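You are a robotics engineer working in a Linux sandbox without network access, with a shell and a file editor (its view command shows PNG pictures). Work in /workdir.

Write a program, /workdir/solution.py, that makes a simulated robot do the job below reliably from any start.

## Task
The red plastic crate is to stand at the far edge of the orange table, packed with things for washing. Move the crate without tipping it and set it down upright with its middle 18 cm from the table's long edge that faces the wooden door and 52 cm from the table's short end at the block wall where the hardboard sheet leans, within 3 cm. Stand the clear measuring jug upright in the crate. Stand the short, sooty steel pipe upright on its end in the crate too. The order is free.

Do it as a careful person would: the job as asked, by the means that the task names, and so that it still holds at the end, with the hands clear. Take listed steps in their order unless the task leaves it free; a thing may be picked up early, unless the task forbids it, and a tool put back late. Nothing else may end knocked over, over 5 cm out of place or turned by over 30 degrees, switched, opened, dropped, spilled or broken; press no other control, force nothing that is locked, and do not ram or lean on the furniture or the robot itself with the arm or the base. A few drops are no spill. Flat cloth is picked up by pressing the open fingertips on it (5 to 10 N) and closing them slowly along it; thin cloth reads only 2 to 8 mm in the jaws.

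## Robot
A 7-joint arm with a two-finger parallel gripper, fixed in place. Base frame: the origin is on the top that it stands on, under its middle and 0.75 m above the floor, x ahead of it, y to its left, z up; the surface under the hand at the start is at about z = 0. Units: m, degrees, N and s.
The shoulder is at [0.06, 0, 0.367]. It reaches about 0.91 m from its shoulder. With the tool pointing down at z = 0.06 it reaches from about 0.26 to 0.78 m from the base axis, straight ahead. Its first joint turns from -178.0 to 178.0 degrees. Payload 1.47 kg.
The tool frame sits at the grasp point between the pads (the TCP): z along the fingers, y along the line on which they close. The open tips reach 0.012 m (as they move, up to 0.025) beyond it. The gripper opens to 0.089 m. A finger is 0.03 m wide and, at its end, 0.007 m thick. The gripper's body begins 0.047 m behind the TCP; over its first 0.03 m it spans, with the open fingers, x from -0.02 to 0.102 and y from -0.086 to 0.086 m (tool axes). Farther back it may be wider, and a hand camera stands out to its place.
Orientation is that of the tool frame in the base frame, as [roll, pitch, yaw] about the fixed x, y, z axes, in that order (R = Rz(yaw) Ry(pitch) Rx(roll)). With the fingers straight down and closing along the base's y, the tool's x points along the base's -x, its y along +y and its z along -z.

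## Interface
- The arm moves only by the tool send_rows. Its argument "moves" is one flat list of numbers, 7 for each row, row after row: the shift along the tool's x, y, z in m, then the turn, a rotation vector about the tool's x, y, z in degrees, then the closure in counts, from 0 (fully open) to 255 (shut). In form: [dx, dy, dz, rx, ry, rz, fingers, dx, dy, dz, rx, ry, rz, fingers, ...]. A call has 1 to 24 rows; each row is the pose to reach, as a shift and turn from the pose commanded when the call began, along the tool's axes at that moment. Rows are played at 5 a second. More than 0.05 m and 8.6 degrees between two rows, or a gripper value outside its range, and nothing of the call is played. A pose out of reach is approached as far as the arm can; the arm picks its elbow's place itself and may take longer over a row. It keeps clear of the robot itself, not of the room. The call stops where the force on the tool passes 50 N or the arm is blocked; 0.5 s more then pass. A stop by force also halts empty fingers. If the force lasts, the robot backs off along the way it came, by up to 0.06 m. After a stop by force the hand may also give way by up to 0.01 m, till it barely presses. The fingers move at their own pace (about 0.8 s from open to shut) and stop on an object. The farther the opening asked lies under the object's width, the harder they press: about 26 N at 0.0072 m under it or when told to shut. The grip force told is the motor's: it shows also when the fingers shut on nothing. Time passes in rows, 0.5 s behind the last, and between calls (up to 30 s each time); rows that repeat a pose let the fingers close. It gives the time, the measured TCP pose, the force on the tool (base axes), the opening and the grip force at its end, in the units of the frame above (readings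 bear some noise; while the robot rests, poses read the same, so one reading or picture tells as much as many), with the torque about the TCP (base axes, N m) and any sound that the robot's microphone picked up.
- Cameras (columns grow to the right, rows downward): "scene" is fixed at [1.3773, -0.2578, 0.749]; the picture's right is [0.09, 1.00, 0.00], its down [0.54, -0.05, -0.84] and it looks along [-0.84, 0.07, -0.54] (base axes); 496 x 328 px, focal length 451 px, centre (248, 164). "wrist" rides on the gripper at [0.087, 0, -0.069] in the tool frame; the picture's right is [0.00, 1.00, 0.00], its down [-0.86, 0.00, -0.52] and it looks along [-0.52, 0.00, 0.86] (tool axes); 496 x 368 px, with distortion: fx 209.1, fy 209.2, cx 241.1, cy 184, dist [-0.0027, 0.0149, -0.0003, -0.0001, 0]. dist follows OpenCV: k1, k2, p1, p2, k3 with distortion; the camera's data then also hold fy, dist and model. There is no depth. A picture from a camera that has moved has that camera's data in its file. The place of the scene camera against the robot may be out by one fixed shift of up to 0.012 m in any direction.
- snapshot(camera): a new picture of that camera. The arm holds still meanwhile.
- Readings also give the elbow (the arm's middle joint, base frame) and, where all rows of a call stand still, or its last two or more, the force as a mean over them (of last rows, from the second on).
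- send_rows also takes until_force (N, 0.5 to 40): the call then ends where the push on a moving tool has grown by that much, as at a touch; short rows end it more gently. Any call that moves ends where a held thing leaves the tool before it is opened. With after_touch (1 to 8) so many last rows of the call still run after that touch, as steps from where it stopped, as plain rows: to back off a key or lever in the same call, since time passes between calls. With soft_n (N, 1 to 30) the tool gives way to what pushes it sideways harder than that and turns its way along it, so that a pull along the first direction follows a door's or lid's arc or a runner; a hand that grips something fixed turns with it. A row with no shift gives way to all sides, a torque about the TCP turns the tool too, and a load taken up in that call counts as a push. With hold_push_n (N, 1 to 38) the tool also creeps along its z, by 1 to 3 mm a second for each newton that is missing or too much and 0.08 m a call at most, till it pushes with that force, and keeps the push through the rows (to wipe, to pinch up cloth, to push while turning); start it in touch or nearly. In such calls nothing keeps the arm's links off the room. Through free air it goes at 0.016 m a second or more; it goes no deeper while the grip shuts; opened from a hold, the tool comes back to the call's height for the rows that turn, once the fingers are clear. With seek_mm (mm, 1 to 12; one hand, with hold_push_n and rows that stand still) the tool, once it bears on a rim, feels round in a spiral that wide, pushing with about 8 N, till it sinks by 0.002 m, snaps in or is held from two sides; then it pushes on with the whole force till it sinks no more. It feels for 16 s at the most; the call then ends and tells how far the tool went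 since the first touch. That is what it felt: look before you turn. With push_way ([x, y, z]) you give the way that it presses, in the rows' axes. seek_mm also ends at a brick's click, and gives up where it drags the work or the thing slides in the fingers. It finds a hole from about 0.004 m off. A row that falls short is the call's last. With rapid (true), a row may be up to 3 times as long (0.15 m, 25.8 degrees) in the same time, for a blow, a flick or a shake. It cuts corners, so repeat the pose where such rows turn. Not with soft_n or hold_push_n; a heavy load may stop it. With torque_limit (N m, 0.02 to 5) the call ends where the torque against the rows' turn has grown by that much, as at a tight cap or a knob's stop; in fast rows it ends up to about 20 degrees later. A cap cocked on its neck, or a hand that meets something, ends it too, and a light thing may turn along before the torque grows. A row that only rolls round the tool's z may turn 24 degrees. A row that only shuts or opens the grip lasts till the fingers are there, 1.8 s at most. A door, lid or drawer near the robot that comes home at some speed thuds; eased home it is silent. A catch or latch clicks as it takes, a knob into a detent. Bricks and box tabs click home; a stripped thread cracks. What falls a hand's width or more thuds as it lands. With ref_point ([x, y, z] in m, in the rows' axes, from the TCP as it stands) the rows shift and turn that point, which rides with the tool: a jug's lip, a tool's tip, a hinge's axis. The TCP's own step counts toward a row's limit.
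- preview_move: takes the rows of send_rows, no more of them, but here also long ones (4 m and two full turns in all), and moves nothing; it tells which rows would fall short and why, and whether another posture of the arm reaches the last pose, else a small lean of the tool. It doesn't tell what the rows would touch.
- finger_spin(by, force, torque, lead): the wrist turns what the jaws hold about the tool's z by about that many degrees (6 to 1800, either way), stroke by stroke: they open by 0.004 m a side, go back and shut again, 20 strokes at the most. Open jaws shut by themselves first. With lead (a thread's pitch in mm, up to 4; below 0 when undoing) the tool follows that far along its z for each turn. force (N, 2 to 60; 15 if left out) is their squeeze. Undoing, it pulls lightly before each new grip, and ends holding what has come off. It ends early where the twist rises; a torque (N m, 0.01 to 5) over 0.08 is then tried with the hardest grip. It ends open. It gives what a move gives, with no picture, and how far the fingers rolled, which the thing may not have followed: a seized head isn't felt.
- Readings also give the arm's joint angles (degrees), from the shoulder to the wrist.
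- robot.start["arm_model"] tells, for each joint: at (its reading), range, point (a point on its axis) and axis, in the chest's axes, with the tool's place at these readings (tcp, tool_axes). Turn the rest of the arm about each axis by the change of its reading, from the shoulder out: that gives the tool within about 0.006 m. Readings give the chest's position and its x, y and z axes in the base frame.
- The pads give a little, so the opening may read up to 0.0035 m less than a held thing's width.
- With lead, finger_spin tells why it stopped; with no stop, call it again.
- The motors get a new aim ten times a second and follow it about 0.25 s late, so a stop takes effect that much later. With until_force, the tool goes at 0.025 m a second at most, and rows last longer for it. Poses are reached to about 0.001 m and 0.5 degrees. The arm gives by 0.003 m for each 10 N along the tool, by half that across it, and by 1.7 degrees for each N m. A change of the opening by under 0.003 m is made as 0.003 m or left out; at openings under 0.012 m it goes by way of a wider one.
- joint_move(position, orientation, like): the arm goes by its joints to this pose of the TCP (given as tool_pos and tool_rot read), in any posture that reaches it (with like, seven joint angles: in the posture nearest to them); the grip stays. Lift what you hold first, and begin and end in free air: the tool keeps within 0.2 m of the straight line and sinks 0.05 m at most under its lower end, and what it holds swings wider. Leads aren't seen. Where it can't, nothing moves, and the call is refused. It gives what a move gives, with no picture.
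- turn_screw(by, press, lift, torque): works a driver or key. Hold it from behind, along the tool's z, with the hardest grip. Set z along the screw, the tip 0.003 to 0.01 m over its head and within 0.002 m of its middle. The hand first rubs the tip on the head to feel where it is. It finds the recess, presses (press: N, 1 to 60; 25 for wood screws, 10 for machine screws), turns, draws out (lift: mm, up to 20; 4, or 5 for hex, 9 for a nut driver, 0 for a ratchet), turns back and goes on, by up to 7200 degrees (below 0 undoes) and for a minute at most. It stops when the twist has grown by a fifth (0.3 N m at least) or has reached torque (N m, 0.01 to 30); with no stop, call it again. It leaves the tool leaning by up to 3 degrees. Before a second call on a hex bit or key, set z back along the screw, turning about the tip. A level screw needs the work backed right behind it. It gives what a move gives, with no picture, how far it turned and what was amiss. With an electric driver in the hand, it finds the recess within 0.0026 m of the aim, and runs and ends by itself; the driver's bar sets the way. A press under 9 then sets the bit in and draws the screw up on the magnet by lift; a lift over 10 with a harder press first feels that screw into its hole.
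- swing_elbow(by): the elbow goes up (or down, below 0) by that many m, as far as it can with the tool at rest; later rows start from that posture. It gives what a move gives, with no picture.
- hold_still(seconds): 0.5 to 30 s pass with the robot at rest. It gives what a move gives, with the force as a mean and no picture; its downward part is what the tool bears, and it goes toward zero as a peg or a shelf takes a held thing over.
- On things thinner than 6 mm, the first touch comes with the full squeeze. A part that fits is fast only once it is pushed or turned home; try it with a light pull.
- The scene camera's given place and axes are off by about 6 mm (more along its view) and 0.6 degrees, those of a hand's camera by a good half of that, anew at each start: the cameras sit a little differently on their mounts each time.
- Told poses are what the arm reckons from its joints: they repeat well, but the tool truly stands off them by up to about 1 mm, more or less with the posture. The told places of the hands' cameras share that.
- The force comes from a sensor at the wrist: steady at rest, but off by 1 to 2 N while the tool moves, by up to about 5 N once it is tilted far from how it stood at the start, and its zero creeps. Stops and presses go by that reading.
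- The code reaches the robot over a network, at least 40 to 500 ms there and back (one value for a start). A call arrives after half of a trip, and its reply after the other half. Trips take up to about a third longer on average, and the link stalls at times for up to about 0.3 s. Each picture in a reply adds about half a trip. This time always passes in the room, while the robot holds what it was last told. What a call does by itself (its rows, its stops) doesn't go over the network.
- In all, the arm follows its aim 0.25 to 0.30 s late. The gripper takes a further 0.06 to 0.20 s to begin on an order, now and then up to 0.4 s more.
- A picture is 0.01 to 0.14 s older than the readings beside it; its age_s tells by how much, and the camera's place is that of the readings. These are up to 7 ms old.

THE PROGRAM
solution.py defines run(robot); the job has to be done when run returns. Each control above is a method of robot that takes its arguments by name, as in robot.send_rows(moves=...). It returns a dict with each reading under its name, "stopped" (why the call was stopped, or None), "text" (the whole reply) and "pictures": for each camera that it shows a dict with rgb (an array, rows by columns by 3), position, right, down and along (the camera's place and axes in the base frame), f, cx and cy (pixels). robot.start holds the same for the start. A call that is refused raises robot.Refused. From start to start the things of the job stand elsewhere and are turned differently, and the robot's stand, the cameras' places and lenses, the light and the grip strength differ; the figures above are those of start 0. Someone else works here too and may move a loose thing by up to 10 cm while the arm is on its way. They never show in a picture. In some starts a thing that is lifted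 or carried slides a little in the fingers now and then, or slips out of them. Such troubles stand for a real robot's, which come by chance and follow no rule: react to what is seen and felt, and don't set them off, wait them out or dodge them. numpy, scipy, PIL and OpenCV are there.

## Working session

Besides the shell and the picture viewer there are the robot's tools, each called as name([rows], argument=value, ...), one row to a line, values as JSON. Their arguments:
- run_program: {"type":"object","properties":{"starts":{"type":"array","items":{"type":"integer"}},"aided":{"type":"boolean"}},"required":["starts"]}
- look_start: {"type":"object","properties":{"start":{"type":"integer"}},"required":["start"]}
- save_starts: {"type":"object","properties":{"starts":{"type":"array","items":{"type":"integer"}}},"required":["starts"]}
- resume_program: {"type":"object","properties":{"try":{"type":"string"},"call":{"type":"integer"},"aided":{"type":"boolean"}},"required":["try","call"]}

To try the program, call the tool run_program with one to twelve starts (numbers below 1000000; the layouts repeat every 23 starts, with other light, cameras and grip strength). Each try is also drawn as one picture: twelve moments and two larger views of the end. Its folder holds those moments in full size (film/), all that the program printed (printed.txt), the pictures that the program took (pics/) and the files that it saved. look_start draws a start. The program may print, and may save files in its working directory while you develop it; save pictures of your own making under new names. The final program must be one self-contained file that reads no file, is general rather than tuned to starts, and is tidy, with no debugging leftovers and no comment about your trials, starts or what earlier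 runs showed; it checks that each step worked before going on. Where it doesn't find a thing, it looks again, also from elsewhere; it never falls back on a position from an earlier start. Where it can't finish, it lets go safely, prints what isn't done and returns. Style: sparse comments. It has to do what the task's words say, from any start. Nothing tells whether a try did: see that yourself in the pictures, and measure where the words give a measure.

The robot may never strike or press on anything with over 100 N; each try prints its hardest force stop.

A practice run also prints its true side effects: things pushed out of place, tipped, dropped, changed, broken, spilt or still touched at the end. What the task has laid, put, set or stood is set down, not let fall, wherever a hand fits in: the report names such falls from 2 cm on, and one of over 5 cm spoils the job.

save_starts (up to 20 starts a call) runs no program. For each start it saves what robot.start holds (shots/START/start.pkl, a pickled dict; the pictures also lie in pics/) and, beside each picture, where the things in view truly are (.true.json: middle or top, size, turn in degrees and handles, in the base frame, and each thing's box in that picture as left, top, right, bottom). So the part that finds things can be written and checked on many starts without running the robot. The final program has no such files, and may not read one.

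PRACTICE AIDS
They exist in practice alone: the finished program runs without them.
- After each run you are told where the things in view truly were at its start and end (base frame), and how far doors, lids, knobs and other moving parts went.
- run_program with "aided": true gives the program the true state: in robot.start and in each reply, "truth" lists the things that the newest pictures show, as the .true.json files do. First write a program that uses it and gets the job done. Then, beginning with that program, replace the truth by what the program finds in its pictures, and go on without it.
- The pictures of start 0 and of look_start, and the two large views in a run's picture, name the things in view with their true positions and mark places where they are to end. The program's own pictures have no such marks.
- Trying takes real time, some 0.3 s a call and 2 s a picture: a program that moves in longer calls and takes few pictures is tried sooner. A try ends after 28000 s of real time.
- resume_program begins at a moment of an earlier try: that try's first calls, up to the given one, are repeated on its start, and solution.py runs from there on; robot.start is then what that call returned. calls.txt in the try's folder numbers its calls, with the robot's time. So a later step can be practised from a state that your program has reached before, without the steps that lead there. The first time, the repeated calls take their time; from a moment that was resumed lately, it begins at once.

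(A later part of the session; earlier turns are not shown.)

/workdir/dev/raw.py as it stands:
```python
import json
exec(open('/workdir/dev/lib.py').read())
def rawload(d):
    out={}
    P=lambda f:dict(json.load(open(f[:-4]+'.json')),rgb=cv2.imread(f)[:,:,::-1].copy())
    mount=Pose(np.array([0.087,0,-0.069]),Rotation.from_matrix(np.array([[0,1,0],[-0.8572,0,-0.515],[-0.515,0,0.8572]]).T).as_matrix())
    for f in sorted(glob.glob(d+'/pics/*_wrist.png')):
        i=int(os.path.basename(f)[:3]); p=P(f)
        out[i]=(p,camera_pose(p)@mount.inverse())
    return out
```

```bash
cd /workdir; cat src/c_view.py src/c_find.py
```

```text
def camera_pose(picture):
    axes = np.array([picture["right"], picture["down"], picture["along"]], float).T
    return Pose(np.array(picture["position"], float), Rotation.from_matrix(axes).as_matrix())


class View:
    """A wrist picture with its colour cues; the hand's own pixels count as unseen."""

    def __init__(self, picture, tool, opening):
        self.told = self.pose = camera_pose(picture)
        self.focal = np.array([picture["f"], picture.get("fy", picture["f"])])
        self.centre = np.array([picture["cx"], picture["cy"]]) - 0.5
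        self.dist = np.array(picture.get("dist", np.zeros(5)), float)
        self.rgb = cv2.GaussianBlur(np.asarray(picture["rgb"], np.float32), (0, 0), 0.6)
        red, green, blue = np.moveaxis(self.rgb, -1, 0)
        redness, warmth = 1 - green / (red + 1), (green - blue) / (red + 8)
        self.haze = blue / (red + 8)
        self.reddish = ramp(redness, 0.25, 0.35) * ramp(red, 20, 35) * ramp(warmth, -0.2, -0.12)
        lit = self.reddish > 0.5
        tint, level = (np.percentile(warmth[lit], 70), np.percentile(red[lit], 85)) if lit.any() else (0.15, 200)
        tint = np.clip(tint, 0.1, 0.19)
        orange = ramp(warmth, 0.4 * tint, 0.75 * tint)
        self.table = self.reddish * orange * ramp(redness, 0.4, 0.5)
        self.crate = self.reddish * (1 - orange)
        self.board = ramp(warmth, tint, tint + 0.05) * ramp(warmth, 0.55, 0.45) * ramp(redness, 0.35, 0.28)
        self.light, self.colour = red / level, np.maximum(red - green, 0) / level
        self.seen = np.ones(self.rgb.shape[:2], np.uint8)
        self.seen[int(0.87 * len(self.seen)):] = 0
        half = opening / 2
        for side in (-1, 1):
            pad = grid([-0.018, 0.018], [half - 0.003, half + 0.013], [-0.03, 0.028 - 0.15 * opening])
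            links = np.vstack([grid([-0.02, 0.02], [half, half + 0.024], [-0.012 - 0.15 * opening]),
                               grid([-0.02, 0.02], [half - 0.012, half + 0.055], [-0.06])])
            for part in (pad, links):
                corners = self.project(tool(part * [1, side, 1]))[0]
                cv2.fillConvexPoly(self.seen, cv2.convexHull(corners.astype(np.int32)), 0)

    def project(self, points):
        local = self.pose.local(points)
        ahead = local[..., 2] > 0.005
        xy = local[..., :2] / np.maximum(local[..., 2:], 0.005)
        r2 = np.minimum((xy ** 2).sum(-1, keepdims=True), 2.6)
        k1, k2, p1, p2, k3 = self.dist
        xy = xy * (1 + r2 * (k1 + r2 * (k2 + r2 * k3)) + 2 * xy @ [[p2], [p1]]) + r2 * [p2, p1]
        return xy * self.focal + self.centre, ahead

    def sample(self, image, points):
        """The image's values at these points of the room, NaN where they are unseen."""
        pixels, ahead = self.project(points)
        at = np.moveaxis(pixels, -1, 0)[::-1]
        seen = ahead & (map_coordinates(self.seen, at, order=0) > 0)
        return np.where(seen, map_coordinates(image, at, order=1), np.nan).astype(np.float32)

    def pixel_size(self, point):
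        return float(np.linalg.norm(point - self.pose.p)) / self.focal[0]


class Eye:
    def __init__(self, robot, arm):
        self.robot, self.arm = robot, arm
        self.mount = arm.pose.inverse() @ camera_pose(robot.start["pictures"]["wrist"])
        self.error = standing(0, 0)

    def take(self):
        view = View(self.robot.snapshot(camera="wrist")["pictures"]["wrist"], self.arm.pose, self.arm.opening)
        view.pose = view.told @ self.error
        return view

    def calibrate(self, views):
        self.error = calibrate(views)
        for view in views:
            view.pose = view.told @ self.error

    def look_at(self, target, height, slant=0, twist=0):
        """A view of the target from that height, as near to that slant and twist as the arm allows."""
        kin = self.arm.kin
        azimuth = kin.polar(target)[0]
        options = []
        for yaw, angle in product((0, -45, 45, -90, 90, -150, 150), range(-30, 61, 10)):
            R = pointing(azimuth + yaw, angle + 21)
            camera = target - (height - target[2]) * (np.tan(np.radians(angle)) * heading(azimuth + yaw) - UP)
            options.append((abs(angle - slant) + abs(yaw - twist) / 12, Pose(camera - R @ self.mount.p, R)))
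        poses = [pose for _, pose in sorted(options, key=lambda option: option[0])]
        for pose in [pose for pose, q in zip(poses, kin.solve(poses)) if q[3] < 160][:8]:
            if self.arm.travel(pose):
                return self.take()
        raise Failed("no place to look from")

    def look_round(self, offset=0):
        return [self.take() for azimuth in range(offset - 120, 101, 40)
                if self.arm.travel(Pose(self.arm.kin.at(azimuth, 0.45, 0.6), pointing(azimuth, 40)))]


def ramp(x, low, high):
    return np.clip((x - low) / (high - low), 0, 1)


def plane(centre, reach, cell, z):
    steps = np.arange(-round(reach / cell), round(reach / cell) + 1) * cell
    x, y = np.meshgrid(centre[0] + steps, centre[1] + steps)
    return np.stack([x, y, np.full_like(x, z)], -1)


def mean(values, axis=None, least=1):
    """Mean of what is not NaN; fewer than `least` values count for less."""
    return np.nansum(values, axis) / np.maximum(np.isfinite(values).sum(axis), least)


def mount_error(x):
    return Pose(x[:3], Rotation.from_rotvec(x[3:]).as_matrix())


def calibrate(views):
    """The camera's offset on its mount that makes the marks on the table agree between views."""
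    cells = plane(np.mean([view.told.p for view in views], 0), 1.0, 0.003, 0.0)
    maps = []
    for view in views:
        marks = np.nan_to_num(view.sample(view.haze, cells), nan=0.17)
        near = np.linalg.norm(cells - view.pose.p, axis=-1) < 1.6 * view.pose.p[2]
        clear = np.nan_to_num(view.sample(1 - view.crate, cells), nan=-20.0)
        table = np.nan_to_num(view.sample(view.table, cells))
        usable = near & (cv2.blur(table, (21, 21)) > 0.8) & (cv2.blur(clear, (25, 25)) > 0.9)
        maps.append(((255 * ramp(cv2.GaussianBlur(marks, (0, 0), 1), 0.1, 0.6)).astype(np.uint8), usable))
    matches = []
    for (a, (first, usable)), (b, (second, also)) in combinations(zip(views, maps), 2):
        corners = cv2.goodFeaturesToTrack(first, 40, 0.03, 8, mask=(usable & also).astype(np.uint8))
        if corners is not None:
            moved, found, _ = cv2.calcOpticalFlowPyrLK(first, second, corners, None, winSize=(15, 15), maxLevel=1)
            u, v = (cells[0, 0] + 0.003 * c[found.ravel() > 0, 0] @ np.eye(2, 3) for c in (corners, moved))
            matches.append((a.told, a.pose.local(u), b.told, b.pose.local(v)))

    def on_table(camera, rays):
        rays = rays @ camera.R.T
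        return camera.p[:2] - rays[:, :2] * camera.p[2] / rays[:, 2:]

    def gaps(a, u, b, v):
        return (on_table(a, u) - on_table(b, v)).ravel() / (0.0013 * (a.p[2] + b.p[2]))

    def misfit(x):
        error = mount_error(x)
        return np.concatenate([np.arcsinh(gaps(a @ error, u, b @ error, v)) for a, u, b, v in matches] + [x / spread])

    spread = np.repeat([0.004, 0.007], 3)
    return mount_error(least_squares(misfit, np.zeros(6), bounds=(-4 * spread, 4 * spread), x_scale=spread).x)


def rectangle(low, high, z, margin=0.02, spacing=0.01):
    """Points along the sides of a rectangle, with their outward normals."""
    points, normals = [], []
    for axis, (side, limit) in product((0, 1), ((-1, low), (1, high))):
        for along in np.arange(low[1 - axis] + margin, high[1 - axis] - margin, spacing):
            points.append([limit[0], along, z] if axis == 0 else [along, limit[1], z])
            normals.append(side * np.eye(3)[axis])
    return np.array(points), np.array(normals)


def tally(views, cue, cells):
    """Sum of a cue over the views at each cell, and how many views see the cell."""
    values = np.array([view.sample(getattr(view, cue), cells) for view in views])
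    return np.nansum(values, 0), np.isfinite(values).sum(0).astype(np.float32)


def gather(image, offsets, weights, cell):
    """For each cell, the weighted sum of the image at these offsets from it."""
    at = np.round(offsets[:, :2] / cell).astype(int)
    size = np.abs(at).max()
    kernel = np.zeros((2 * size + 1,) * 2, np.float32)
    np.add.at(kernel, (at[:, 1] + size, at[:, 0] + size), weights)
    return cv2.filter2D(image.astype(np.float32), -1, kernel, borderType=cv2.BORDER_CONSTANT)


def best_pose(cells, yaws, score):
    maps = np.array([score(yawed(yaw).T) for yaw in yaws])
    k, row, column = np.unravel_index(maps.argmax(), maps.shape)
    return float(maps.max()), standing(*cells[row, column, :2], yaws[k])


def fit_edges(views, cue, pose, points, normals, reaches):
    """Moves an outline onto the edges where a cue ends; also gives the points that lie on one."""
    for reach in reaches:
        offsets = np.linspace(-reach, reach, 41)
        p, n = pose(points), normals @ pose.R.T
        slopes = np.c_[n[:, :2], np.cross(p - pose.p, n)[:, 2]]
        index, gaps, sizes = [], [], []
        for view in views:
            profile = view.sample(getattr(view, cue), p[:, None] + offsets[:, None] * n[:, None])
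            facing = ((view.pose.p - p) * n).sum(1) < 0.012
            good = facing & np.isfinite(profile).all(1)
            good &= (profile[:, :12].max(1) > 0.7) & (profile[:, -4:].mean(1) < 0.3)
            index += list(np.flatnonzero(good))
            gaps += list(offsets[np.argmax(np.cumsum(profile[good] - 0.5, 1), 1)] + reach / 40)
            sizes += [view.pixel_size(point) for point in p[good]]
        if len(index) < 8:
            return pose, np.zeros(len(points), bool)
        fit = least_squares(lambda x: np.r_[(slopes[index] @ x - gaps) / np.maximum(sizes, reach / 8), 10 * x],
                            np.zeros(3), loss="cauchy", x_scale=0.01)
        pose = Pose(pose.p + [*fit.x[:2], 0], yawed(np.degrees(fit.x[2])) @ pose.R)
    return pose, np.isin(np.arange(len(points)), np.array(index)[np.abs(fit.fun[:-3]) < 1.5])


# The table's frame: origin at the corner of the door's edge and the hardboard's end, x toward that end.
TABLE_EDGE = rectangle([-TABLE_LENGTH, -TABLE_WIDTH], [0, 0], 0.0)
CRATE_EDGE = rectangle(-CRATE_HALF, CRATE_HALF, CRATE_HEIGHT - 0.002, 0.025, 0.006)
BOARD_STRIP = grid(np.arange(0.02, 0.08, 0.015), np.arange(-TABLE_WIDTH, -0.66, 0.015), [0])


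def spot_table(views):
    """The outline that holds the most orange, with none beyond its sides or the hardboard's end."""
    cell = 0.015
    cells = plane([0, 0], 2.0, cell, 0.0)
    table, board = (total / np.maximum(count, 1) for total, count in
                    (tally(views, cue, cells) for cue in ("table", "board")))
    area = grid(np.arange(-TABLE_LENGTH, 0.2, cell / 2), np.arange(-TABLE_WIDTH - 0.2, 0.2, cell / 2), [0])
    x, y, _ = area.T
    weights = np.where(x > 0.008, -2.0, np.where((y > 0.008) | (y < -TABLE_WIDTH - 0.03), -1.0, 0.25))
    return best_pose(cells, np.arange(0, 360, 1.5),
                     lambda R: gather(table, area @ R, weights, cell) + gather(board, BOARD_STRIP @ R, 1.0, cell))[1]


def fit_table(views, table):
    """The table's frame from the two edges that the goal is measured from, or None."""
    points, normals = TABLE_EDGE
    used = normals.sum(1) > 0
    table, found = fit_edges(views, "table", table, points[used], normals[used], (0.06, 0.03, 0.018))
    on_end, on_side = normals[used][found].sum(0)[:2]
    board, count = tally(views, "board", table(BOARD_STRIP))
    return table if on_end >= 8 and on_side >= 18 and board.sum() > 0.5 * count.sum() else None


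def find_crate(views, centre, reach, yaws=range(0, 180, 3)):
    cell = 0.004 if reach < 0.3 else 0.008
    cells = plane(centre, reach + 0.28, cell, CRATE_HEIGHT)
    total, count = tally(views, "crate", cells)
    inside = np.linalg.norm((cells - centre)[..., :2], axis=-1) < reach
    points, normals = CRATE_EDGE
    rim = np.vstack([points + by * normals for by in (-0.014, -0.006, 0.006, 0.014)])
    signs = np.repeat([1, 1, -1, -1], len(points))
    _, crate = best_pose(cells, yaws, lambda R: inside * gather(total - count / 2, rim @ R, signs, cell))
    crate, found = fit_edges(views, "crate", crate, points, normals, (0.016, 0.01))
    return crate if np.abs(normals[found]).sum(0)[:2].min() >= 10 and found.sum() >= 45 else None


def crate_still_there(view, crate):
    """Whether the crate's colour ends at the rim of each wall that is in view."""
    points, normals = CRATE_EDGE
    sight = crate.local(view.pose.p) - points
    facing = ((sight * normals).sum(1) < 0.02) & (sight[:, 2] > 0.48 * np.linalg.norm(sight, axis=1))
    inside, outside = (view.sample(view.crate, crate(points + by * normals)) for by in (-0.01, 0.016))
    steps = np.where(facing, inside - outside, np.nan)
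    walls = [steps[normals @ normal > 0.5] for normal in np.unique(normals, axis=0)]
    return min((mean(wall) for wall in walls if np.isfinite(wall).sum() >= 8), default=0) > 0.4


def round_about(view, image, centre, reach, cell, z, radii):
    """For each cell of a plane, the image on circles about it: radius, direction, row, column."""
    margin = round(max(radii) / cell) + 1
    top = view.sample(image, plane(centre, reach + margin * cell, cell, z))
    size = len(top) - 2 * margin
    return np.array([[top[j:j + size, i:i + size] for i, j, _ in np.round(ring(r / cell, 0) + margin).astype(int)]
                     for r in radii])


def pipe_evidence(view, centre, reach, cell, z):
    """The mouth is a dark disc with a colourless rim, in lighter, reddish surroundings."""
    def rings(image, *radii):
        return round_about(view, image, centre, reach, cell, z + PIPE_HEIGHT, radii)

    gap = max(0.004, 1.6 * view.pixel_size(centre))
    bore, outer = rings(view.light, PIPE_RADIUS - gap - 0.001, PIPE_RADIUS + gap)
    rim, beyond = rings(view.colour, PIPE_RADIUS - 0.0015, PIPE_RADIUS + gap)
    darker = ramp(np.log((outer + 0.05) / (bore + 0.05)), 0.2, 1.0)
    greyer = ramp(np.log((beyond + 0.03) / (rim + 0.03)), 0.2, 0.8)
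    around = mean(rings(view.reddish, PIPE_RADIUS + 2 * gap)[0], 0)
    return (darker + greyer) / 2 * ramp(mean(bore, 0), 0.55, 0.4) * ramp(around, 0.3, 0.6)


def rim_evidence(inner, rim, outer):
    return 0.6 * np.clip((rim - outer) / 0.05, -1, 1) + 0.4 * np.clip((rim - inner) / 0.03, -1, 1)


def jug_evidence(view, centre, reach, cell, z):
    """The rim is a pale ring and the foot a pale disc, with the table or the crate showing through."""
    def rings(image, height, *radii):
        return round_about(view, image, centre, reach, cell, z + height, radii)

    gap, radius = max(0.003, 2.2 * view.pixel_size(centre)), JUG_RIM - 0.0013
    rim = rim_evidence(*rings(view.haze, JUG_HEIGHT, radius - gap, radius, radius + gap))
    inner, outer = rings(view.haze, 0.003, JUG_FOOT - 0.001 - gap, JUG_FOOT - 0.001 + gap)
    foot = mean(np.clip((inner - outer) / 0.05, -1, 1), 0, 12)
    return (0.7 * rim + 0.3 * foot) * ramp(mean(rings(view.reddish, JUG_HEIGHT, 0.6 * radius)[0], 0), 0.2, 0.5)


EVIDENCE = {"pipe": pipe_evidence, "jug": jug_evidence}
# Least scores: for a find in one view, in several, and for seeing it again from close by.
CONVINCING = {"pipe": (0.72, 0.5, 0.55), "jug": (0.55, 0.45, 0.38)}


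def circles(name, views, centre, reach, z, cell, count=1, bias=None, least=20):
    """The likeliest places of a mouth, with their scores; these shrink where under `least` points of it show."""
    cells = plane(centre, reach, cell, z)
    total, seen = np.zeros((2, *cells.shape[:2]))
    for view in views:
        evidence = EVIDENCE[name](view, centre, reach, cell, z)
        total += np.nansum(evidence, 0)
        seen += np.isfinite(evidence).sum(0)
    score = total / np.maximum(seen, least * min(len(views), 2))
    if bias:
        score += bias(cells)
    peaks = []
    for _ in range(count):
        at = np.unravel_index(score.argmax(), score.shape)
        peaks.append((float(score[at]), standing(*cells[at][:2], z=z)))
        score[np.linalg.norm(cells - cells[at], axis=-1) < 0.06] = 0
    return peaks


def handle_direction(views, jug):
    """The jug's yaw from its handle and its spout, and how clearly they show."""
    arm = grid(np.arange(0.068, 0.095, 0.004), [0], [0.13])
    spout = np.array([(0.0587 + 0.0135 * (1 - abs(a) / 30) ** 1.3) * heading(180 + a) + JUG_HEIGHT * UP
                      for a in range(-15, 16, 3)])
    yaws = np.arange(0, 360, 2)
    turns = np.array([yawed(yaw).T for yaw in yaws])
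    scores = np.zeros(len(yaws))
    for view in views:
        def haze(points):
            return view.sample(view.haze, jug.p + points @ turns)

        gap = max(0.003, 2.2 * view.pixel_size(jug.p + JUG_HEIGHT * UP)) * heading(0)
        for side in (-1, 1):
            step = haze(arm + [0, side * 0.006, 0]) - haze(arm + [0, side * 0.016, 0])
            scores += mean(np.clip(step / 0.05, -1, 1), 1, len(arm)) / 2
        scores += mean(rim_evidence(haze(spout + gap), haze(spout), haze(spout - gap)), 1, len(spout))
    scores = sum(np.roll(scores, by) for by in (-1, 0, 1)) / 3
    best = scores.argmax()
    return yaws[best], (scores[best] - scores[np.abs(wrap(yaws - yaws[best])) > 30].max()) / len(views)


def silhouette(view, points, level, count=64):
    """The outline of points as the view shows it on a level plane, with its outward normals."""
    camera = view.pose.p
    flat = camera + (points - camera) * (camera[2] - level) / (camera[2] - points[:, 2:])
    hull = cv2.convexHull(flat[:, :2].astype(np.float32))[:, 0]
    hull = np.vstack([hull, hull[:1]])
    along = np.r_[0, np.cumsum(np.linalg.norm(np.diff(hull, axis=0), axis=1))]
    outline = np.stack([np.interp(np.arange(count) * along[-1] / count, along, c) for c in hull.T], 1)
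    normals = (np.roll(outline, -1, 0) - np.roll(outline, 1, 0)) @ [[0, -1], [1, 0]]
    return outline, normals / np.linalg.norm(normals, axis=1)[:, None]


def fit_lying(name, views, centre, reach, z, cell, yaws):
    """Score and pose of the best match for the thing on its side, which is hazier than what is round it."""
    foot, mouth = RADII[name]
    level = z + (foot + mouth) / 2
    body = lying(name, 0, 0, 0, z)(np.vstack([ring(foot, 0), ring(mouth, HEIGHT[name])]))
    cells = plane(centre, reach + 0.12, cell, level)
    slopes, seen = [], 0
    for view in views:
        haze, reddish = (view.sample(cue, cells) for cue in (view.haze, view.reddish))
        dy, dx = np.gradient(cv2.GaussianBlur(np.minimum(haze, 1), (5, 5), 0.003 / cell), cell)
        borders = cv2.dilate(np.nan_to_num(reddish), np.ones((2 * round(0.008 / cell) + 1,) * 2))
        slopes.append(np.nan_to_num(borders * [dx, dy] / (np.hypot(dx, dy) + 4)))
        seen += cv2.blur(np.isfinite(haze).astype(np.float32), (round(HEIGHT[name] / cell),) * 2)
    weight = (np.abs(cells - centre)[..., :2].max(-1) <= reach) / np.maximum(seen, min(len(views), 2))

    def score(R):
        total = 0
        for view, slope in zip(views, slopes):
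            outline, normals = silhouette(view, body @ R + centre * [1, 1, 0], level)
            total -= sum(gather(slope[i], outline - centre[:2], normals[:, i], cell) for i in (0, 1)) / len(outline)
        return weight * total

    best, pose = best_pose(cells, yaws, score)
    return best, lying(name, *pose.p[:2], pose.yaw, z)


def with_handle(views, jug):
    """The lying jug rolled to where its handle shows as a pale line."""
    bar = grid([0.096], [0], np.linspace(0.045, 0.115, 12))

    def ridge(view, pose):
        across = np.cross(pose.R[:, 2], pose(bar[6]) - view.pose.p)
        left, on, right = (view.sample(view.haze, pose(bar) + by * across / np.linalg.norm(across))
                           for by in (-0.012, 0, 0.012))
        return mean(np.clip((on - np.maximum(left, right)) / 0.05, -1, 1), 0, len(bar))

    poses = [jug @ standing(0, 0, side * roll) for side in (-1, 1) for roll in range(60, 150, 3)]
    return max(poses, key=lambda pose: sum(ridge(view, pose) for view in views))


def find_lying(name, views, place, z):
    _, rough = fit_lying(name, views, place, 0.04, z, 0.003, range(0, 360, 6))
    yaws = bearing(rough.R[:, 2]) + np.arange(-6, 7, 1.5)
    score, thing = fit_lying(name, views, middle(name, rough), 0.01, z, 0.0015, yaws)
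    if score < {"pipe": 0.72, "jug": 0.47 if z else 0.6}[name]:
        return None
    return with_handle(views, thing) if name == "jug" else thing
```

```bash
cd /workdir; cat src/d_plan.py src/e_job.py
```

```text
def box_gap(points, centre, half):
    d = np.abs(points - centre) - half
    return np.linalg.norm(np.maximum(d, 0), axis=-1) + np.minimum(d.max(-1), 0)


def column_gap(points, radius, height):
    d = np.stack([np.linalg.norm(points[..., :2], axis=-1) - radius,
                  np.abs(points[..., 2] - height / 2) - height / 2], -1)
    return np.linalg.norm(np.maximum(d, 0), axis=-1) + np.minimum(d.max(-1), 0)


def crate_gap(points):
    half = CRATE_HEIGHT / 2
    outside = box_gap(points, [0, 0, half], [*CRATE_HALF, half])
    return np.maximum(outside, (CRATE_INNER - np.abs(points[..., :2])).min(-1))


def pipe_gap(points):
    return column_gap(points, PIPE_RADIUS, PIPE_HEIGHT)


def handle_gap(points):
    return box_gap(points, [0.08, 0, 0.08], [0.022, 0.012, 0.055])


def jug_gap(points):
    spout = box_gap(points, [-0.06, 0, 0.13], [0.013, 0.012, 0.015])
    return np.minimum(column_gap(points, JUG_RIM, JUG_HEIGHT), np.minimum(handle_gap(points), spout))


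GAP = {"crate": crate_gap, "pipe": pipe_gap, "jug": jug_gap}
OUTLINE = {
    "pipe": np.vstack([ring(PIPE_RADIUS, z, 8) for z in (0, PIPE_HEIGHT / 2, PIPE_HEIGHT)]),
    "jug": np.vstack([ring(JUG_FOOT, 0, 12), ring(0.056, 0.09, 12), ring(JUG_RIM, JUG_HEIGHT, 12),
                      grid([0.102], [-0.012, 0.012], [0.03, 0.08, 0.135]), [[-0.073, 0, JUG_HEIGHT]]]),
}
WIDE = {"crate": 0.055, "pipe": 0.085, "jug": 0.05}
LOOSE = {"crate": 0.045, "pipe": 0.064, "jug": 0.034}
GRIPPED = {"crate": (0.005, 0.02), "pipe": (0.033, 0.047), "jug": (0.002, 0.013)}
STANDOFF = {"crate": 0.075, "pipe": 0.056, "jug": 0.055}
WEIGHT = {"crate": 10.0, "pipe": 1.0, "jug": 1.6}
END_FOR_END = Pose(PIPE_HEIGHT * UP, turn([1, 0, 0], 180))


def hand_outline(opening):
    half = opening / 2
    fingers = [(x, side * (half + out), z) for x, side in product((-0.015, 0.015), (-1, 1))
               for out, z in ((0, 0.022), (0.007, 0.022), (0.012, 0), (0.028, -0.025))]
    body = grid([-0.02, 0.02], np.linspace(-half - 0.042, half + 0.042, 7), [-0.047, -0.077])
    camera = grid([0.05, 0.075, 0.102], [-0.025, 0.025], [-0.047, -0.09])
    wrist = [ring(0.05, z, 10) for z in (-0.105, -0.14, -0.18, -0.23)]
    return np.vstack([fingers, body, camera, *wrist])


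def without(things, name):
    return {key: pose for key, pose in things.items() if key != name}


def clearance(points, things):
    gaps = [GAP[name](pose.local(points)).min() for name, pose in things.items()]
    return min(gaps, default=1.0)


def pipe_grasps(pipe):
    if pipe.upright:
        for yaw, tilt in product(range(0, 360, 15), (0, -12, 12, -24, 24, 36)):
            yield abs(tilt) / 12, pipe @ Pose((PIPE_HEIGHT - 0.032) * UP, pointing(yaw, tilt))
    else:
        ends, tilts = (pipe, pipe @ END_FOR_END), (-40, -50, -60, -75, -90, 60, 75, 90)
        for end, yaw, tilt, depth in product(ends, (0, 180), tilts, (0.02, 0.04, 0.06)):
            yield abs(tilt) / 12, end.shifted(0.011 * UP) @ Pose((PIPE_HEIGHT - depth) * UP, pointing(yaw, tilt))


def jug_grasps(jug):
    """Pinches of the wall, away from the handle and the spout."""
    flare = np.degrees(np.arctan2(JUG_RIM - JUG_FOOT, JUG_HEIGHT))
    angles = [side * a for side in (-1, 1) for a in range(45, 140, 15)]
    tilts = (0, 10, 20, 28, 35, 42, 48, -12, -24) if jug.upright else (30, 40, 50, 60, 70, -30, -40, -50, -60, -70)
    for angle, way, tilt in product(angles, (-1, 1), tilts):
        depth = np.interp(abs(tilt), [0, 48, 70], [0.023, 0.007, -0.006])
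        wall = jug @ Pose((JUG_RIM - 0.003) * heading(angle) + (JUG_HEIGHT - depth) * UP,
                          yawed(angle) @ turn([0, 1, 0], flare))
        grasp = wall @ Pose(np.zeros(3), pointing(90 * way, tilt))
        if handle_gap(jug.local(grasp(hand_outline(0.01)))).min() > 0.008:
            yield abs(tilt) / 12 + (abs(abs(angle) - 90) / 40) ** 2, grasp


GRASPS = {"jug": jug_grasps, "pipe": pipe_grasps}


def in_hand(grasp, thing):
    """The thing's pose in the tool's frame; of a pipe's ends, the one toward the hand is the top."""
    held = grasp.inverse() @ thing
    return held if held.R[2, 2] < 0.01 else held @ END_FOR_END


def floor_under(crate, point):
    return CRATE_FLOOR if (np.abs(crate.local(point)[:2]) < CRATE_INNER).all() else 0.0


def opening_for(name, thing):
    return WIDE[name] if thing.upright else LOOSE[name]


def approach(kin, name, grasp):
    """From travel height to the grasp; at the last pose but one the fingertips are just over the thing."""
    near = grasp.backed(STANDOFF[name] + 0.035)
    azimuth, radius = kin.polar(near.p)
    farthest = 0.66 + 0.15 * np.linalg.norm(grasp.R[:2, 2])
    high = Pose(kin.at(azimuth, np.clip(radius, 0.3, farthest), TRAVEL_HEIGHT), grasp.R)
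    return [high, between(high, near, 0.5), near, grasp.backed(STANDOFF[name]), grasp]


def carry_path(kin, start, end, spin, height):
    """Up, round the base with the thing upright or being righted, and straight down."""
    (a0, r0), (a1, r1) = kin.polar(start.p), kin.polar(end.p)
    top = np.interp(r0, [0, 0.3, 0.65, 0.67, 1], [0.18, 0.3, 0.65, 0.65, 0.98])
    radii = [top, *np.linspace(np.clip(r0, 0.3, 0.7), r1, 6)[1:]]
    righted = Pose(start.p, yawed(-spin) @ end.R)
    arc = [Pose(kin.at(a0 + s * (a1 - a0), r, height), yawed(s * spin) @ between(start, righted, s).R)
           for s, r in zip(np.linspace(0, 1, 6), radii)]
    low = start.shifted(0.03 * UP)
    return [low, between(low, arc[0], 0.5), *arc, between(arc[-1], end, 0.5), end]


def crate_spots(crate):
    return crate(grid([-0.11, -0.09, -0.07, 0.07, 0.09, 0.11], np.linspace(-0.075, 0.075, 7), [CRATE_FLOOR]))


def plan_placing(kin, name, held, grasp, spots, others):
    """The path of the tool that stands a gripped thing on one of the spots."""
    thing, hand = grasp @ held, hand_outline(LOOSE[name])
    shape = np.vstack([held(OUTLINE[name]), hand])
    yaw = bearing(thing.R[:, 0] + np.cross(thing.R[:, 1], UP))
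    options = []
    for spot in spots:
        swing = kin.polar(spot)[0] - kin.polar(grasp.p)[0]
        aside = min(abs(others["crate"].local(spot)[0]), 0.11)
        for extra in range(-180, 181, 20):
            end = Pose(spot, yawed(yaw + swing + extra)) @ held.inverse()
            room = clearance(end(np.vstack([shape, hand - 0.06 * UP])), others)
            if room > 0.008 and end(hand)[:, 2].min() > spot[2] + 0.01:
                cost = -min(room, 0.035) * 150 + abs(extra) / 150 + 3 * kin.polar(end.p)[1] - 5 * aside
                options.append((cost, end, swing + extra, end.p[2] - spot[2] + CRATE_HEIGHT + 0.04))
    options.sort(key=lambda option: option[0])
    for first in range(0, min(len(options), 240), 40):
        paths = [[grasp, *carry_path(kin, grasp, end, spin, height), end.backed(0.06)]
                 for _, end, spin, height in options[first:first + 40]]
        for path in kin.passable(paths):
            if all(clearance(pose(shape), others) > 0.008 for pose in path[3:-1]):
                return path[1:-1]
    return None


def plan_grasps(kin, name, things, free_spots):
    """Grasps in reach, each with a path into the crate or, to right a lying thing, to a free spot; the best first."""
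    thing, others = things[name], without(things, name)
    hand, options = hand_outline(opening_for(name, thing)), []
    floor = floor_under(things["crate"], middle(name, thing))
    for cost, grasp in GRASPS[name](thing):
        path = approach(kin, name, grasp)
        room = min(clearance(pose(hand), others) for pose in path)
        if (room > 0.005 and clearance(grasp(hand[16:]), {name: thing}) > 0.004
                and grasp(hand)[:, 2].min() > floor + 0.002 and grasp.R[2, 2] < -0.4):
            twist = abs(wrap(grasp.yaw - kin.polar(grasp.p)[0]))
            options.append((cost - 100 * min(room, 0.03) + twist / 200, path + [grasp.shifted(0.03 * UP)]))
    options.sort(key=lambda option: option[0])
    reached = [path[-2] for path in kin.passable([path for _, path in options])]
    for spots, grasp in product([crate_spots(things["crate"]), free_spots], reached[:25]):
        placing = plan_placing(kin, name, in_hand(grasp, thing), grasp, spots, others)
        if placing:
            yield grasp, placing


def foot_grasps(kin, jug, others):
    """Grasps in reach in which the open jaws straddle the upper part of the lying jug's foot."""
    unrolled = Pose(jug.p, lying("jug", 0, 0, bearing(jug.R[:, 2]), 0).R)
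    hand, paths = hand_outline(FULL_OPENING), []
    for lean, tilt, way in sorted(product(range(-30, 31, 15), (0, -20, 20, -40, 40, -52, 52), (-1, 1)),
                                  key=lambda angles: np.hypot(*angles[:2])):
        tips = Pose(np.array([-0.022, 0, 0.015]), pointing(90 - 90 * way, 90 * way + tilt))
        path = approach(kin, "jug", (unrolled @ standing(0, 0, lean) @ tips).backed(0.012))
        if (clearance(path[-1](hand[16:]), {"jug": jug}) > 0.002
                and all(clearance(pose(hand), others) > 0.004 for pose in path)):
            paths.append(path)
    return [path[-1] for path in kin.passable(paths)]


def slides(kin, jug, others):
    """Where the lying jug can be slid to and the tool's path; first those that leave its mouth free and near."""
    centre, hand = middle("jug", jug), hand_outline(FULL_OPENING)
    local = standing(*centre[:2]).inverse() @ jug
    front = grid([0], [-0.03, 0.03], JUG_HEIGHT + np.arange(0.03, 0.16, 0.03))
    least = min(clearance(jug(OUTLINE["jug"]), others), 0.008) - 0.004
    grips, options = [jug.inverse() @ grasp for grasp in foot_grasps(kin, jug, others)[:6]], []
    for x, y, yaw in product(*[np.linspace(-0.15, 0.15, 11)] * 2, range(-150, 151, 30)):
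        path = [standing(centre[0] + s * x, centre[1] + s * y, s * s * yaw) @ local for s in np.linspace(0, 1, 7)]
        ahead = path[-1](front)
        cost = abs(kin.polar(ahead[-1])[1] - 0.5) + 0.4 * np.hypot(x, y) + abs(yaw) / 1500
        room = 8 * min(clearance(ahead[:4], others), 0.02) + 4 * min(clearance(ahead, others), 0.03)
        options.append((cost - room, path))
    for _, path in sorted(options, key=lambda option: option[0]):
        if np.allclose(path[-1].p, jug.p):
            return
        if all(clearance(pose(OUTLINE["jug"]), others) > least for pose in path[1:]):
            tools = [[pose @ grip for pose in path] for grip in grips]
            tools = [tool for tool in tools if all(clearance(pose(hand), others) > 0.004 for pose in tool)]
            for tool in kin.passable(tools)[:1]:
                yield path[-1], tool


def plan_slide(kin, things, free_spots):
    """The tool's path that slides the lying jug to where it can be picked up, else to a better place, or None."""
    nearer = None
    for end, tool in islice(slides(kin, things["jug"], without(things, "jug")), 15):
        if next(plan_grasps(kin, "jug", {**things, "jug": end}, free_spots), None):
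            return tool
        nearer = nearer or tool
    return nearer


def crate_route(crate, goal, obstacles):
    """Crate poses that lead to the goal, and the least gap to the obstacles on the way."""
    points = np.vstack([pose(OUTLINE[name]) for name, pose in obstacles.items()] + [[9.0, 9.0, 0.0]])
    here = goal.local(crate.p)
    best = None
    for lane in (None, 0.0, 0.03, 0.06):
        corners = [here, np.zeros(3)] if lane is None else [here, [lane, here[1], 0], [lane, 0, 0], np.zeros(3)]
        corners = goal(np.array(corners, float) * [1, 1, 0])
        along = np.r_[0, np.cumsum(np.linalg.norm(np.diff(corners, axis=0), axis=1) + 1e-9)]
        twist = wrap(goal.yaw - crate.yaw, 180)
        route = [standing(*(np.interp(s * along[-1], along, c) for c in corners.T[:2]), crate.yaw + s * twist)
                 for s in np.linspace(0, 1, 25)]
        gap = min(box_gap(pose.local(points)[:, :2], 0, CRATE_HALF).min() for pose in route[2:])
        if best is None or min(gap, 0.05) > best[0] + 0.004:
            best = gap, route
    return best[1], best[0]


def plan_crate_grasps(kin, route, things):
    """Grips in the middle of a long wall, each with the part of the route that it can do."""
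    options = []
    for side, way in product((-1, 1), (0, 180)):
        grip = Pose(np.array([0, side * (CRATE_HALF[1] - 0.0065), CRATE_HEIGHT - 0.044]), pointing(way))
        grasp = route[0] @ grip
        leant = Pose(grip.p + 0.02 * UP, turn([-side, 0, 0], 17) @ grip.R)
        start = approach(kin, "crate", grasp)
        count = min(kin.followed([start + [pose @ tool for pose in route] for tool in (grip, leant)])) - len(start)
        if count > 3 and clearance(grasp(hand_outline(WIDE["crate"])), without(things, "crate")) > 0.004:
            twist = abs(wrap(grasp.yaw - kin.polar(grasp.p)[0]))
            options.append((twist / 360 - count, grip, count))
    return [option[1:] for option in sorted(options, key=lambda option: option[0])]


class Job:
    def __init__(self, robot):
        self.arm = Arm(robot)
        self.kin = self.arm.kin
        self.eye = Eye(robot, self.arm)
        self.table = self.goal = None
        self.things, self.missed, self.lost = {}, {}, set()
        self.free_spots = []
        self.sweeps = 0

    def look_round(self):
        self.arm.set_opening(FULL_OPENING)
        self.sweeps += 1
        return self.eye.look_round(-20 * (self.sweeps % 2 == 0))

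    def survey(self):
        views = self.look_round()
        rough = spot_table(views)
        for x, y, height, twist in ((-0.1, -0.7, 0.6, 0), (-0.1, -0.3, 0.6, 0), (-0.5, -0.45, 0.46, 45),
                                    (-0.85, -0.45, 0.46, -45), (-0.85, 0.0, 0.5, 0)):
            views.append(self.eye.look_at(rough([x, y, 0]), height, 10, twist))
        self.eye.calibrate(views)
        self.table = fit_table(views, rough) or fit_table(views, spot_table(views))
        if self.table is None:
            raise Failed("the table's edges are not to be made out")
        self.goal = self.table @ standing(-FROM_SHORT_END, -FROM_LONG_EDGE, 90)
        self.things = {name: guess for name in GAP for guess in self.search(name, views)[:1]}

    def search(self, name, views):
        """Likely places of a thing anywhere on the table."""
        half = np.array([TABLE_LENGTH, TABLE_WIDTH]) / 2
        centre = self.table([*-half, 0])
        if name == "crate":
            return [crate for crate in [find_crate(views, centre, 0.7)] if crate]
        peaks = circles(name, views, centre, 0.8, 0.0, 0.004, 3,
                        lambda cells: -1.0 * (box_gap(self.table.local(cells)[..., :2], -half, half) > 0))
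        return [pose for _, pose in peaks]

    def guesses(self, name):
        if name in self.things:
            yield self.things[name]
        yield from self.search(name, self.look_round())

    def ground(self, point):
        return floor_under(self.things["crate"], point)

    def find_standing(self, name, views, place):
        score, rough = circles(name, views, place, 0.15, self.ground(place), 0.002)[0]
        if score < CONVINCING[name][len(views) > 1]:
            return None
        thing = circles(name, views, rough.p, 0.012, self.ground(rough.p), 0.001)[0][1]
        if name == "jug":
            yaw, clarity = handle_direction(views, thing)
            return Pose(thing.p, yawed(yaw)) if clarity > 0.25 or len(views) > 1 else None
        return thing

    def find_fallen(self, name, views, place):
        fits = [fit_lying(name, [view], place, 0.25, 0.0, 0.004, range(0, 360, 6)) for view in views]
        score, rough = max(fits, key=lambda fit: fit[0])
        if score < 0.5:
            return None
        place = middle(name, rough)
        views = [self.eye.look_at(place, 0.42, slant, twist) for slant, twist in VIEWPOINTS]
        return find_lying(name, views, place, self.ground(place))

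    def locate(self, name):
        """Finds a thing anew: at its last place, from above and from aside, then all over the table."""
        self.lost.add(name)
        for guess in self.guesses(name):
            place, views, found = middle(name, guess), [], None
            for slant, twist in VIEWPOINTS:
                views.append(self.eye.look_at(place, 0.58 if name == "crate" else 0.46, slant, twist))
                found = find_crate(views, place, 0.16) if name == "crate" else self.find_standing(name, views, place)
                if found:
                    break
            if not found and name != "crate":
                found = self.find_fallen(name, views, place)
            if found:
                self.things[name] = found
                self.lost.discard(name)
                return found
        raise Failed(f"the {name} is not to be seen")

    def still_there(self, name):
        view, thing = self.eye.take(), self.things[name]
        if name == "crate":
            return crate_still_there(view, thing)
        score, seen = circles(name, [view], thing.p, 0.01, thing.p[2], 0.001, least=12)[0]
        if score > 0.55:
            self.things[name] = Pose(seen.p, thing.R)
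        return score > CONVINCING[name][2]

    def reach(self, name, grasp):
        """Brings the open hand round the thing, looking on the way whether it is still there."""
        arm, planned = self.arm, self.things[name]
        # A thing that was missed from close by, yet then found in the same place, is just hard to see there.
        wary = name not in self.missed or distance(self.missed[name], planned) > 0.012
        high, _, near, over, _ = approach(self.kin, name, grasp)
        arm.set_opening(opening_for(name, planned))
        for stop in (high, near, over, grasp):
            pose = stop.shifted(self.things[name].p - planned.p)
            if stop is not high and not arm.feel_to(pose, 6):
                trouble = f"the hand met something on its way to the {name}"
            elif stop is grasp or not planned.upright or self.still_there(name) or not wary:
                continue
            else:
                self.missed[name] = planned
                trouble = f"the {name} is not where it was"
            if stop is not high:
                arm.follow(arm.pose.backed(0.05), step=0.015)
            raise Failed(trouble)

    def holds(self, name):
        low, high = GRIPPED[name]
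        return low < self.arm.opening < high

    def bears(self, name, empty):
        return empty[2] - self.arm.force()[2] > 0.45 * WEIGHT[name]

    def release(self, name):
        self.arm.set_opening(max(LOOSE[name], self.arm.opening + 0.012))
        self.arm.follow(self.arm.pose.backed(STANDOFF[name] + 0.012), step=0.015)
        self.arm.rise()

    def let_go(self):
        """Sets down whatever is still in the grip and takes the hand clear."""
        arm = self.arm
        if arm.closure == 255:
            arm.feel_to(Pose(arm.pose.p * [1, 1, 0], arm.pose.R), 4, tries=3)
            self.release("jug")
        arm.rise()

    def move_crate(self, route):
        arm, crate = self.arm, self.things["crate"]
        for grip, count in plan_crate_grasps(self.kin, route, self.things):
            if arm.travel(approach(self.kin, "crate", crate @ grip)[0]):
                break
        else:
            raise Failed("no way to grip the crate")
        self.reach("crate", crate @ grip)
        empty = arm.force()
        arm.set_opening(0)
        shut, reached = arm.opening, crate
        if not self.holds("crate"):
            self.release("crate")
            raise Failed("the crate's wall is not in the grip")

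        # The crate's weight prises the jaws apart; leaning the hand by as much keeps it level.
        lean = 0.0
        for height in (0.004, 0.007, 0.009, 0.011, 0.013, 0.017):
            lean = min(lean + 3.5, 5.5 + 1440 * max(arm.opening - shut, 0), 13)
            tool = Pose(grip.p + height * UP, turn([-np.sign(grip.p[1]), 0, 0], lean) @ grip.R)
            arm.follow(crate @ tool, step=0.003, swing=1.5)
        if self.bears("crate", empty):
            arm.follow(*[pose @ tool for pose in route[2:count]], step=0.016, swing=2, until_force=7)
            reached = min(route, key=lambda pose: distance(pose @ tool, arm.pose))
        slipped = not self.bears("crate", empty)
        if not slipped:
            arm.follow(arm.pose.shifted(-0.025 * UP), step=0.002, until_force=6)
        arm.follow(Pose(arm.pose.p - 0.002 * UP, (reached @ grip).R), swing=2.5)
        for name in [name for name in GRASPS if self.inside(name)] + ["crate"]:
            self.things[name] = reached @ crate.inverse() @ self.things[name]
        self.free_spots += list(crate(grid([-0.12, 0, 0.12], [-0.07, 0.07], [0])))
        self.release("crate")
        if slipped:
            raise Failed("the crate slipped")

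    def set_down(self, name, end):
        """Lowers the held thing until it stands; False if it meets nothing at about that height."""
        arm = self.arm
        if arm.pose.p[2] > end.p[2] + 0.035 and not arm.feel_to(end.shifted(0.03 * UP), 4, tries=3):
            return self.holds(name) and arm.pose.p[2] < end.p[2] + 0.06
        return not arm.feel_to(end.shifted(-0.025 * UP), 4, step=0.002, tries=3) and self.holds(name)

    def slide_jug(self):
        """Presses the open jaws astride the lying jug's foot and slides it clear."""
        arm, path = self.arm, plan_slide(self.kin, self.things, self.free_spots)
        if not path or not arm.travel(approach(self.kin, "jug", path[0])[0]):
            raise Failed("no way to grip the lying jug")
        grasp = path[0]
        arm.set_opening(FULL_OPENING)
        touched = (arm.feel_to(approach(self.kin, "jug", grasp)[2], 5) and arm.feel_to(grasp.backed(0.015), 5)
                   and not arm.feel_to(grasp.backed(-0.02), 4, step=0.002, tries=2))
        if touched:
            start = arm.pose
            arm.follow(*[pose.shifted(start.p - grasp.p) for pose in [grasp] * 6 + path], step=0.005, swing=2,
                       hold_push_n=6, push_way=(-start.R[2]).tolist())
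            self.things["jug"] = arm.pose @ start.inverse() @ self.things["jug"]
        self.release("jug")
        if not touched:
            raise Failed("the jaws missed the jug's foot")

    def pack(self, name):
        arm, thing = self.arm, self.things[name]
        for grasp, (_, *aloft, _, end) in plan_grasps(self.kin, name, self.things, self.free_spots):
            if arm.travel(approach(self.kin, name, grasp)[0]):
                break
        else:
            if name == "jug" and not thing.upright:
                return self.slide_jug()
            raise Failed(f"no way to grip the {name}")
        self.reach(name, grasp)
        grasp, empty = arm.pose, arm.force()
        held, low = in_hand(grasp, self.things[name]), grasp.shifted(0.03 * UP)
        arm.set_opening(0)
        if not self.holds(name):
            self.release(name)
            raise Failed(f"the {name} is not in the grip")
        if not (arm.follow(low, step=0.008) and self.bears(name, empty)):
            if self.holds(name):
                self.set_down(name, grasp)
            self.release(name)
            raise Failed(f"the {name} did not come up")
        done = arm.follow(*aloft, step=0.03) and self.holds(name)
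        if done and thing.upright and crate_still_there(self.eye.take(), self.things["crate"]):
            done = arm.follow(end.shifted(0.03 * UP), step=0.02)
        done = done and self.set_down(name, end)
        if not done and self.holds(name):
            back = [low, *aloft][::-1]
            nearest = min(range(len(back)), key=lambda i: (round(distance(back[i], arm.pose), 2), -back[i].p[2]))
            arm.follow(*back[nearest:], step=0.03)
            self.set_down(name, grasp)
        below = arm.pose @ held
        self.things[name] = standing(*below.p[:2], below.yaw, self.ground(below.p))
        if thing.upright:
            self.free_spots.append(thing.p)
        self.release(name)
        if not done:
            raise Failed(f"the {name} did not get into the crate")

    def step(self, names):
        """Does the next thing that fresh looks show to be missing; True when there is none."""
        if self.goal is None:
            self.survey()
        crate = self.locate("crate")
        if distance(crate, self.goal) > (0.02 if any(map(self.inside, names)) else 0.012):
            for name in names:
                self.locate(name)
            outside = {name: self.things[name] for name in names if not self.inside(name)}
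            route, gap = crate_route(crate, self.goal, outside)
            if gap > 0.012:
                self.move_crate(route)
            else:
                self.pack(min(outside, key=lambda name: crate_route(crate, self.goal, {name: outside[name]})[1]))
            return False
        for name in names:
            if not (self.locate(name).upright and self.inside(name)):
                self.pack(name)
                return False
        return True

    def inside(self, name):
        return name in self.things and self.ground(middle(name, self.things[name])) > 0

    def left_undone(self):
        seen = self.things.keys() - self.lost
        if "crate" not in seen:
            return ["the crate was not found"]
        undone = [f"the {name} does not stand in the crate" for name in GRASPS
                  if not (name in seen and self.inside(name) and self.things[name].upright)]
        return ["the crate is not at its place"] * (distance(self.things["crate"], self.goal) > 0.03) + undone


def run(robot):
    job = Job(robot)
    setbacks = 0
    for _ in range(24):
        try:
            if job.step(["jug", "pipe"] if setbacks < 8 else ["pipe", "jug"]):
                return
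        except (Failed, robot.Refused) as reason:
            print("Setback:", reason)
            job.let_go()
            setbacks += 1
            if setbacks == 12:
                break
    print("Not done:", "; ".join(job.left_undone()) or "the last check")
```

```bash
cd /workdir; cat dev/tail.py dev/table_bench.py dev/report.py dev/tr.sh; cat dev/lib.py; ls runs | tail -50
```

```text
import pickle, faulthandler, sys as _sys, time as _time
_NAMES=dict(crate='plastic crate',jug='measuring jug',pipe='steel pipe mould')
class _Proxy:
    def __init__(s,robot):
        s._r=robot; s.start=robot.start; s.Refused=robot.Refused; s._f=open('trace.txt','w',buffering=1); s._n=0; s._last={}; s._o=robot.start
        s.log=[dict(tag='start',pic=robot.start['pictures']['scene'],truth=robot.start.get('truth'),start={k:v for k,v in robot.start.items() if k!='pictures'},wrist=robot.start['pictures']['wrist'])]
    def __getattr__(s,name):
        def call(**kw):
            fr=_sys._getframe(1); st=[]
            while fr and len(st)<12:
                if fr.f_code.co_name not in('play','follow','run','_run','<module>','work','call','joint_move','take'): st.append(fr.f_code.co_name+(':'+fr.f_locals['name'] if isinstance(fr.f_locals.get('name'),str) else ''))
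                if fr.f_code.co_name=='work': break
                fr=fr.f_back
            where='<'.join(st[:3]); s._n+=1
            try: o=getattr(s._r,name)(**kw)
            except s.Refused as e:
                print(s._n,name,where,'REFUSED',e,file=s._f); raise
            line=f"{s._n} {name[:5]} {where}"
            if 'tool_pos' in o:
                s._o=o; line+=f" t{o['t']:.0f} {o['tool_pos']} F{o['contact_force']} o{o['opening']}"
                snd=[l for l in o['text'].split('\n') if 'sound' in l or 'heard' in l]
                line+=(' STOP '+o['stopped'][:70] if o['stopped'] else '')+' '.join(snd)
            for k,n in _NAMES.items():
                for t in o.get('truth') or []:
                    v=(t.get('centre'),t.get('yaw'),t.get('tilt'),t.get('foot_top_z',[0])[0])
                    if t['name']==n and s._last.get(k)!=v: s._last[k]=v; line+=f" |{k} {v}"
            if name=='snapshot':
                line+=f' #{len(s.log)}'
                s.log.append(dict(tag=where,pic=o['pictures'][kw['camera']],p=np.array(s._o['tool_pos']),R=Rotation.from_euler('xyz',s._o['tool_rot'],degrees=True).as_matrix(),opening=s._o['opening'],truth=o.get('truth')))
            print(line,file=s._f)
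            return o
        return call
_run=run
def run(robot):
    faulthandler.dump_traceback_later(1200, exit=True)
    p=_Proxy(_Resumed(robot) if '_Resumed' in globals() else robot)
    try: _run(p)
    finally:
        faulthandler.cancel_dump_traceback_later()
        pickle.dump(globals().get('LOG') or p.log,open('log.pkl','wb'))
exec(open('dev/raw.py').read())
def cases():
    for f in sorted(glob.glob(sys.argv[1])):
        L,T=calibrated(f); V=[]
        for d in L[1:]:
            if not('survey' in d['tag'] or 'look_round' in d['tag']) or len(V)>=int(sys.argv[2]): break
            V.append(d['v'])
        if T: yield f[5:-8],V,T@standing(0.85,0.14)
for tag,V,T in cases():
    r=Pose(T.p+[0.012,-0.01,0],yawed(T.yaw+1)); P,N=TABLE_EDGE; used=N.sum(1)>0
    t,found=fit_edges(V,'table',r,P[used],N[used],(0.06,0.03,0.018)); a,b=N[used][found].sum(0)[:2]
    g=lambda t:T.local(t([-0.52,-0.18,0]))[:2]+[0.52,0.18]
    xs=P[used][found&(N[used][:,1]>0)][:,0]
    used2=N[:,0]>=0; t2,f2=fit_edges(V,'table',r,P[used2],N[used2],(0.06,0.03,0.018))
    print(tag,'L%d'%(int(tag.split('start')[1])%23),int(a),int(b),xs.min().round(2) if len(xs) else 0,xs.max().round(2) if len(xs) else 0,(1000*g(t)).round(),'| both',int((N[used2][f2][:,1]<0).sum()),(1000*g(t2)).round())
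import sys,glob,pickle,re,numpy as np
for d in sorted(sum((glob.glob(a) for a in sys.argv[1:]),[])):
    L=pickle.load(open(d+'/log.pkl','rb')); tr=open(d+'/trace.txt').read(); T={}
    for x in L:
        for t in x.get('truth') or []: T[t['name']]=t
    st=T['bare back strip']; a=np.radians(st['yaw']); R=np.array([[np.cos(a),-np.sin(a)],[np.sin(a),np.cos(a)]])
    e=(np.array(T['plastic crate']['centre'][:2])-st['top'][:2])@R-[0.33,-0.04]
    tl={k:[float(m) for m in re.findall(r'\|'+k+r' \(\[[^\]]*\], [^,]*, ([-\d.]+)',tr)] for k in('crate','pipe','jug')}
    n=int(d.split('start')[1])
    print(d[5:],f'L{n%23}','err',(1000*e).round(),'maxtilt',{k[0]:max(v) for k,v in tl.items()},'end',[v[-1] for v in tl.values()],'pics',len(L),'refused',tr.count('REFUSED'),re.findall(r'STOP (?!stopped in row \d+: the force on the tool changed)(.{0,60})',tr),re.findall(r'sound.{0,40}',tr))
#!/bin/bash
grep -E "${2:-pack:|slide|reach:}" $1/trace.txt | grep -v "snaps\|set_open.*reach\|hold_" | sed 's/_sabotage[:a-z]*<//g; s/<step[:a-z]*//; s/<pack:[a-z]*//; s/; the commanded pose is//; s/stopped in row/row/; s/send_ //' | cut -c1-${3:-190}
import sys,glob,pickle,time,os,warnings
sys.path.insert(0,'/workdir/dev'); from show import sheet
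exec(''.join(open(f'/workdir/src/{n}.py').read() for n in ['a_head','b_arm','c_view','c_find','d_plan'] if os.path.exists(f'/workdir/src/{n}.py')))
np.set_printoptions(suppress=True,linewidth=200,precision=3)
NAMES=dict(crate='plastic crate',jug='measuring jug',pipe='steel pipe mould')
def load(f):
    L=pickle.load(open(f,'rb')); T={}
    for d in L:
        for t in d.get('truth') or []: T.setdefault(t['name'],t)
    cur={k:T.get(n) for k,n in NAMES.items()}
    for d in L:
        d['vis']=set()
        for t in d.get('truth') or []:
            for k,n in NAMES.items():
                if t['name']==n: cur[k]=t; d['vis'].add(k)
        d['T']=dict(cur)
        if 'p' in d and d['tag']!='start' and d.get('cam','wrist')=='wrist':
            d['v']=View(d['pic'],Pose(d['p'],d['R']),d.get('opening',0.089))
    st=T.get('bare back strip')
    return L,(standing(*st['top'][:2],st['yaw']) if st else None)
def tpose(d,k):
    t=d['T'][k]; return standing(*t['centre'][:2],t['yaw'],max(t['foot_top_z'][0],0))@standing(-0.0145*(k=='jug'),0)
def bgr(d): return d['pic']['rgb'][:,:,::-1].copy()
def draw(im,v,pts,col=(0,255,0),sc=1,closed=True):
    uv=(v.project(pts)[0]+0.5)*sc-0.5
    cv2.polylines(im,[(uv*16).astype(np.int32)],closed,col,1,cv2.LINE_AA,4)
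def kind(d):
    t=d['tag']
    if '<' not in t:
        w=t.split(); return (w[0],w[1]) if len(w)>1 else (t,None)
    if t.startswith('look_at<locate:'): return 'top',t.split('<')[1].split(':')[1]
    if t.startswith('still_there'): 
        n=t.split('<')[0].split(':')[1]; z=d['p'][2]
        return ('high' if z>0.27 else 'near' if z>{'pipe':0.11,'jug':0.15,'crate':0.15}[n] else 'around'),n
    return ('survey' if 'look_round' in t else 'end'),None
def calibrated(f):
    L,T=load(f); c=f.replace('log.pkl','err.pkl')
    if os.path.exists(c): e=Pose(*pickle.load(open(c,'rb')))
    else: e=calibrate([d['v'] for d in L[1:12]]); pickle.dump((e.p,e.R),open(c,'wb'))
    for d in L[1:]: d['v'].pose=d['v'].told@e
    return L,T
017_start210
017_start212
017_start214
017_start216
017_start218
017_start219
017_start221
017_start223
018_start210
018_start212
018_start216
018_start221
019_start212
020_start216
021_start221
022_start210
023_start230
023_start231
023_start232
023_start233
023_start234
023_start235
023_start236
023_start237
023_start238
023_start239
023_start240
023_start241
024_start242
024_start243
024_start244
024_start245
024_start246
024_start247
024_start248
024_start249
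024_start250
024_start251
024_start252
025_start248
026_start245
027_start253
027_start255
027_start256
027_start258
027_start260
027_start261
028_start256
029_start221
030_start256
```

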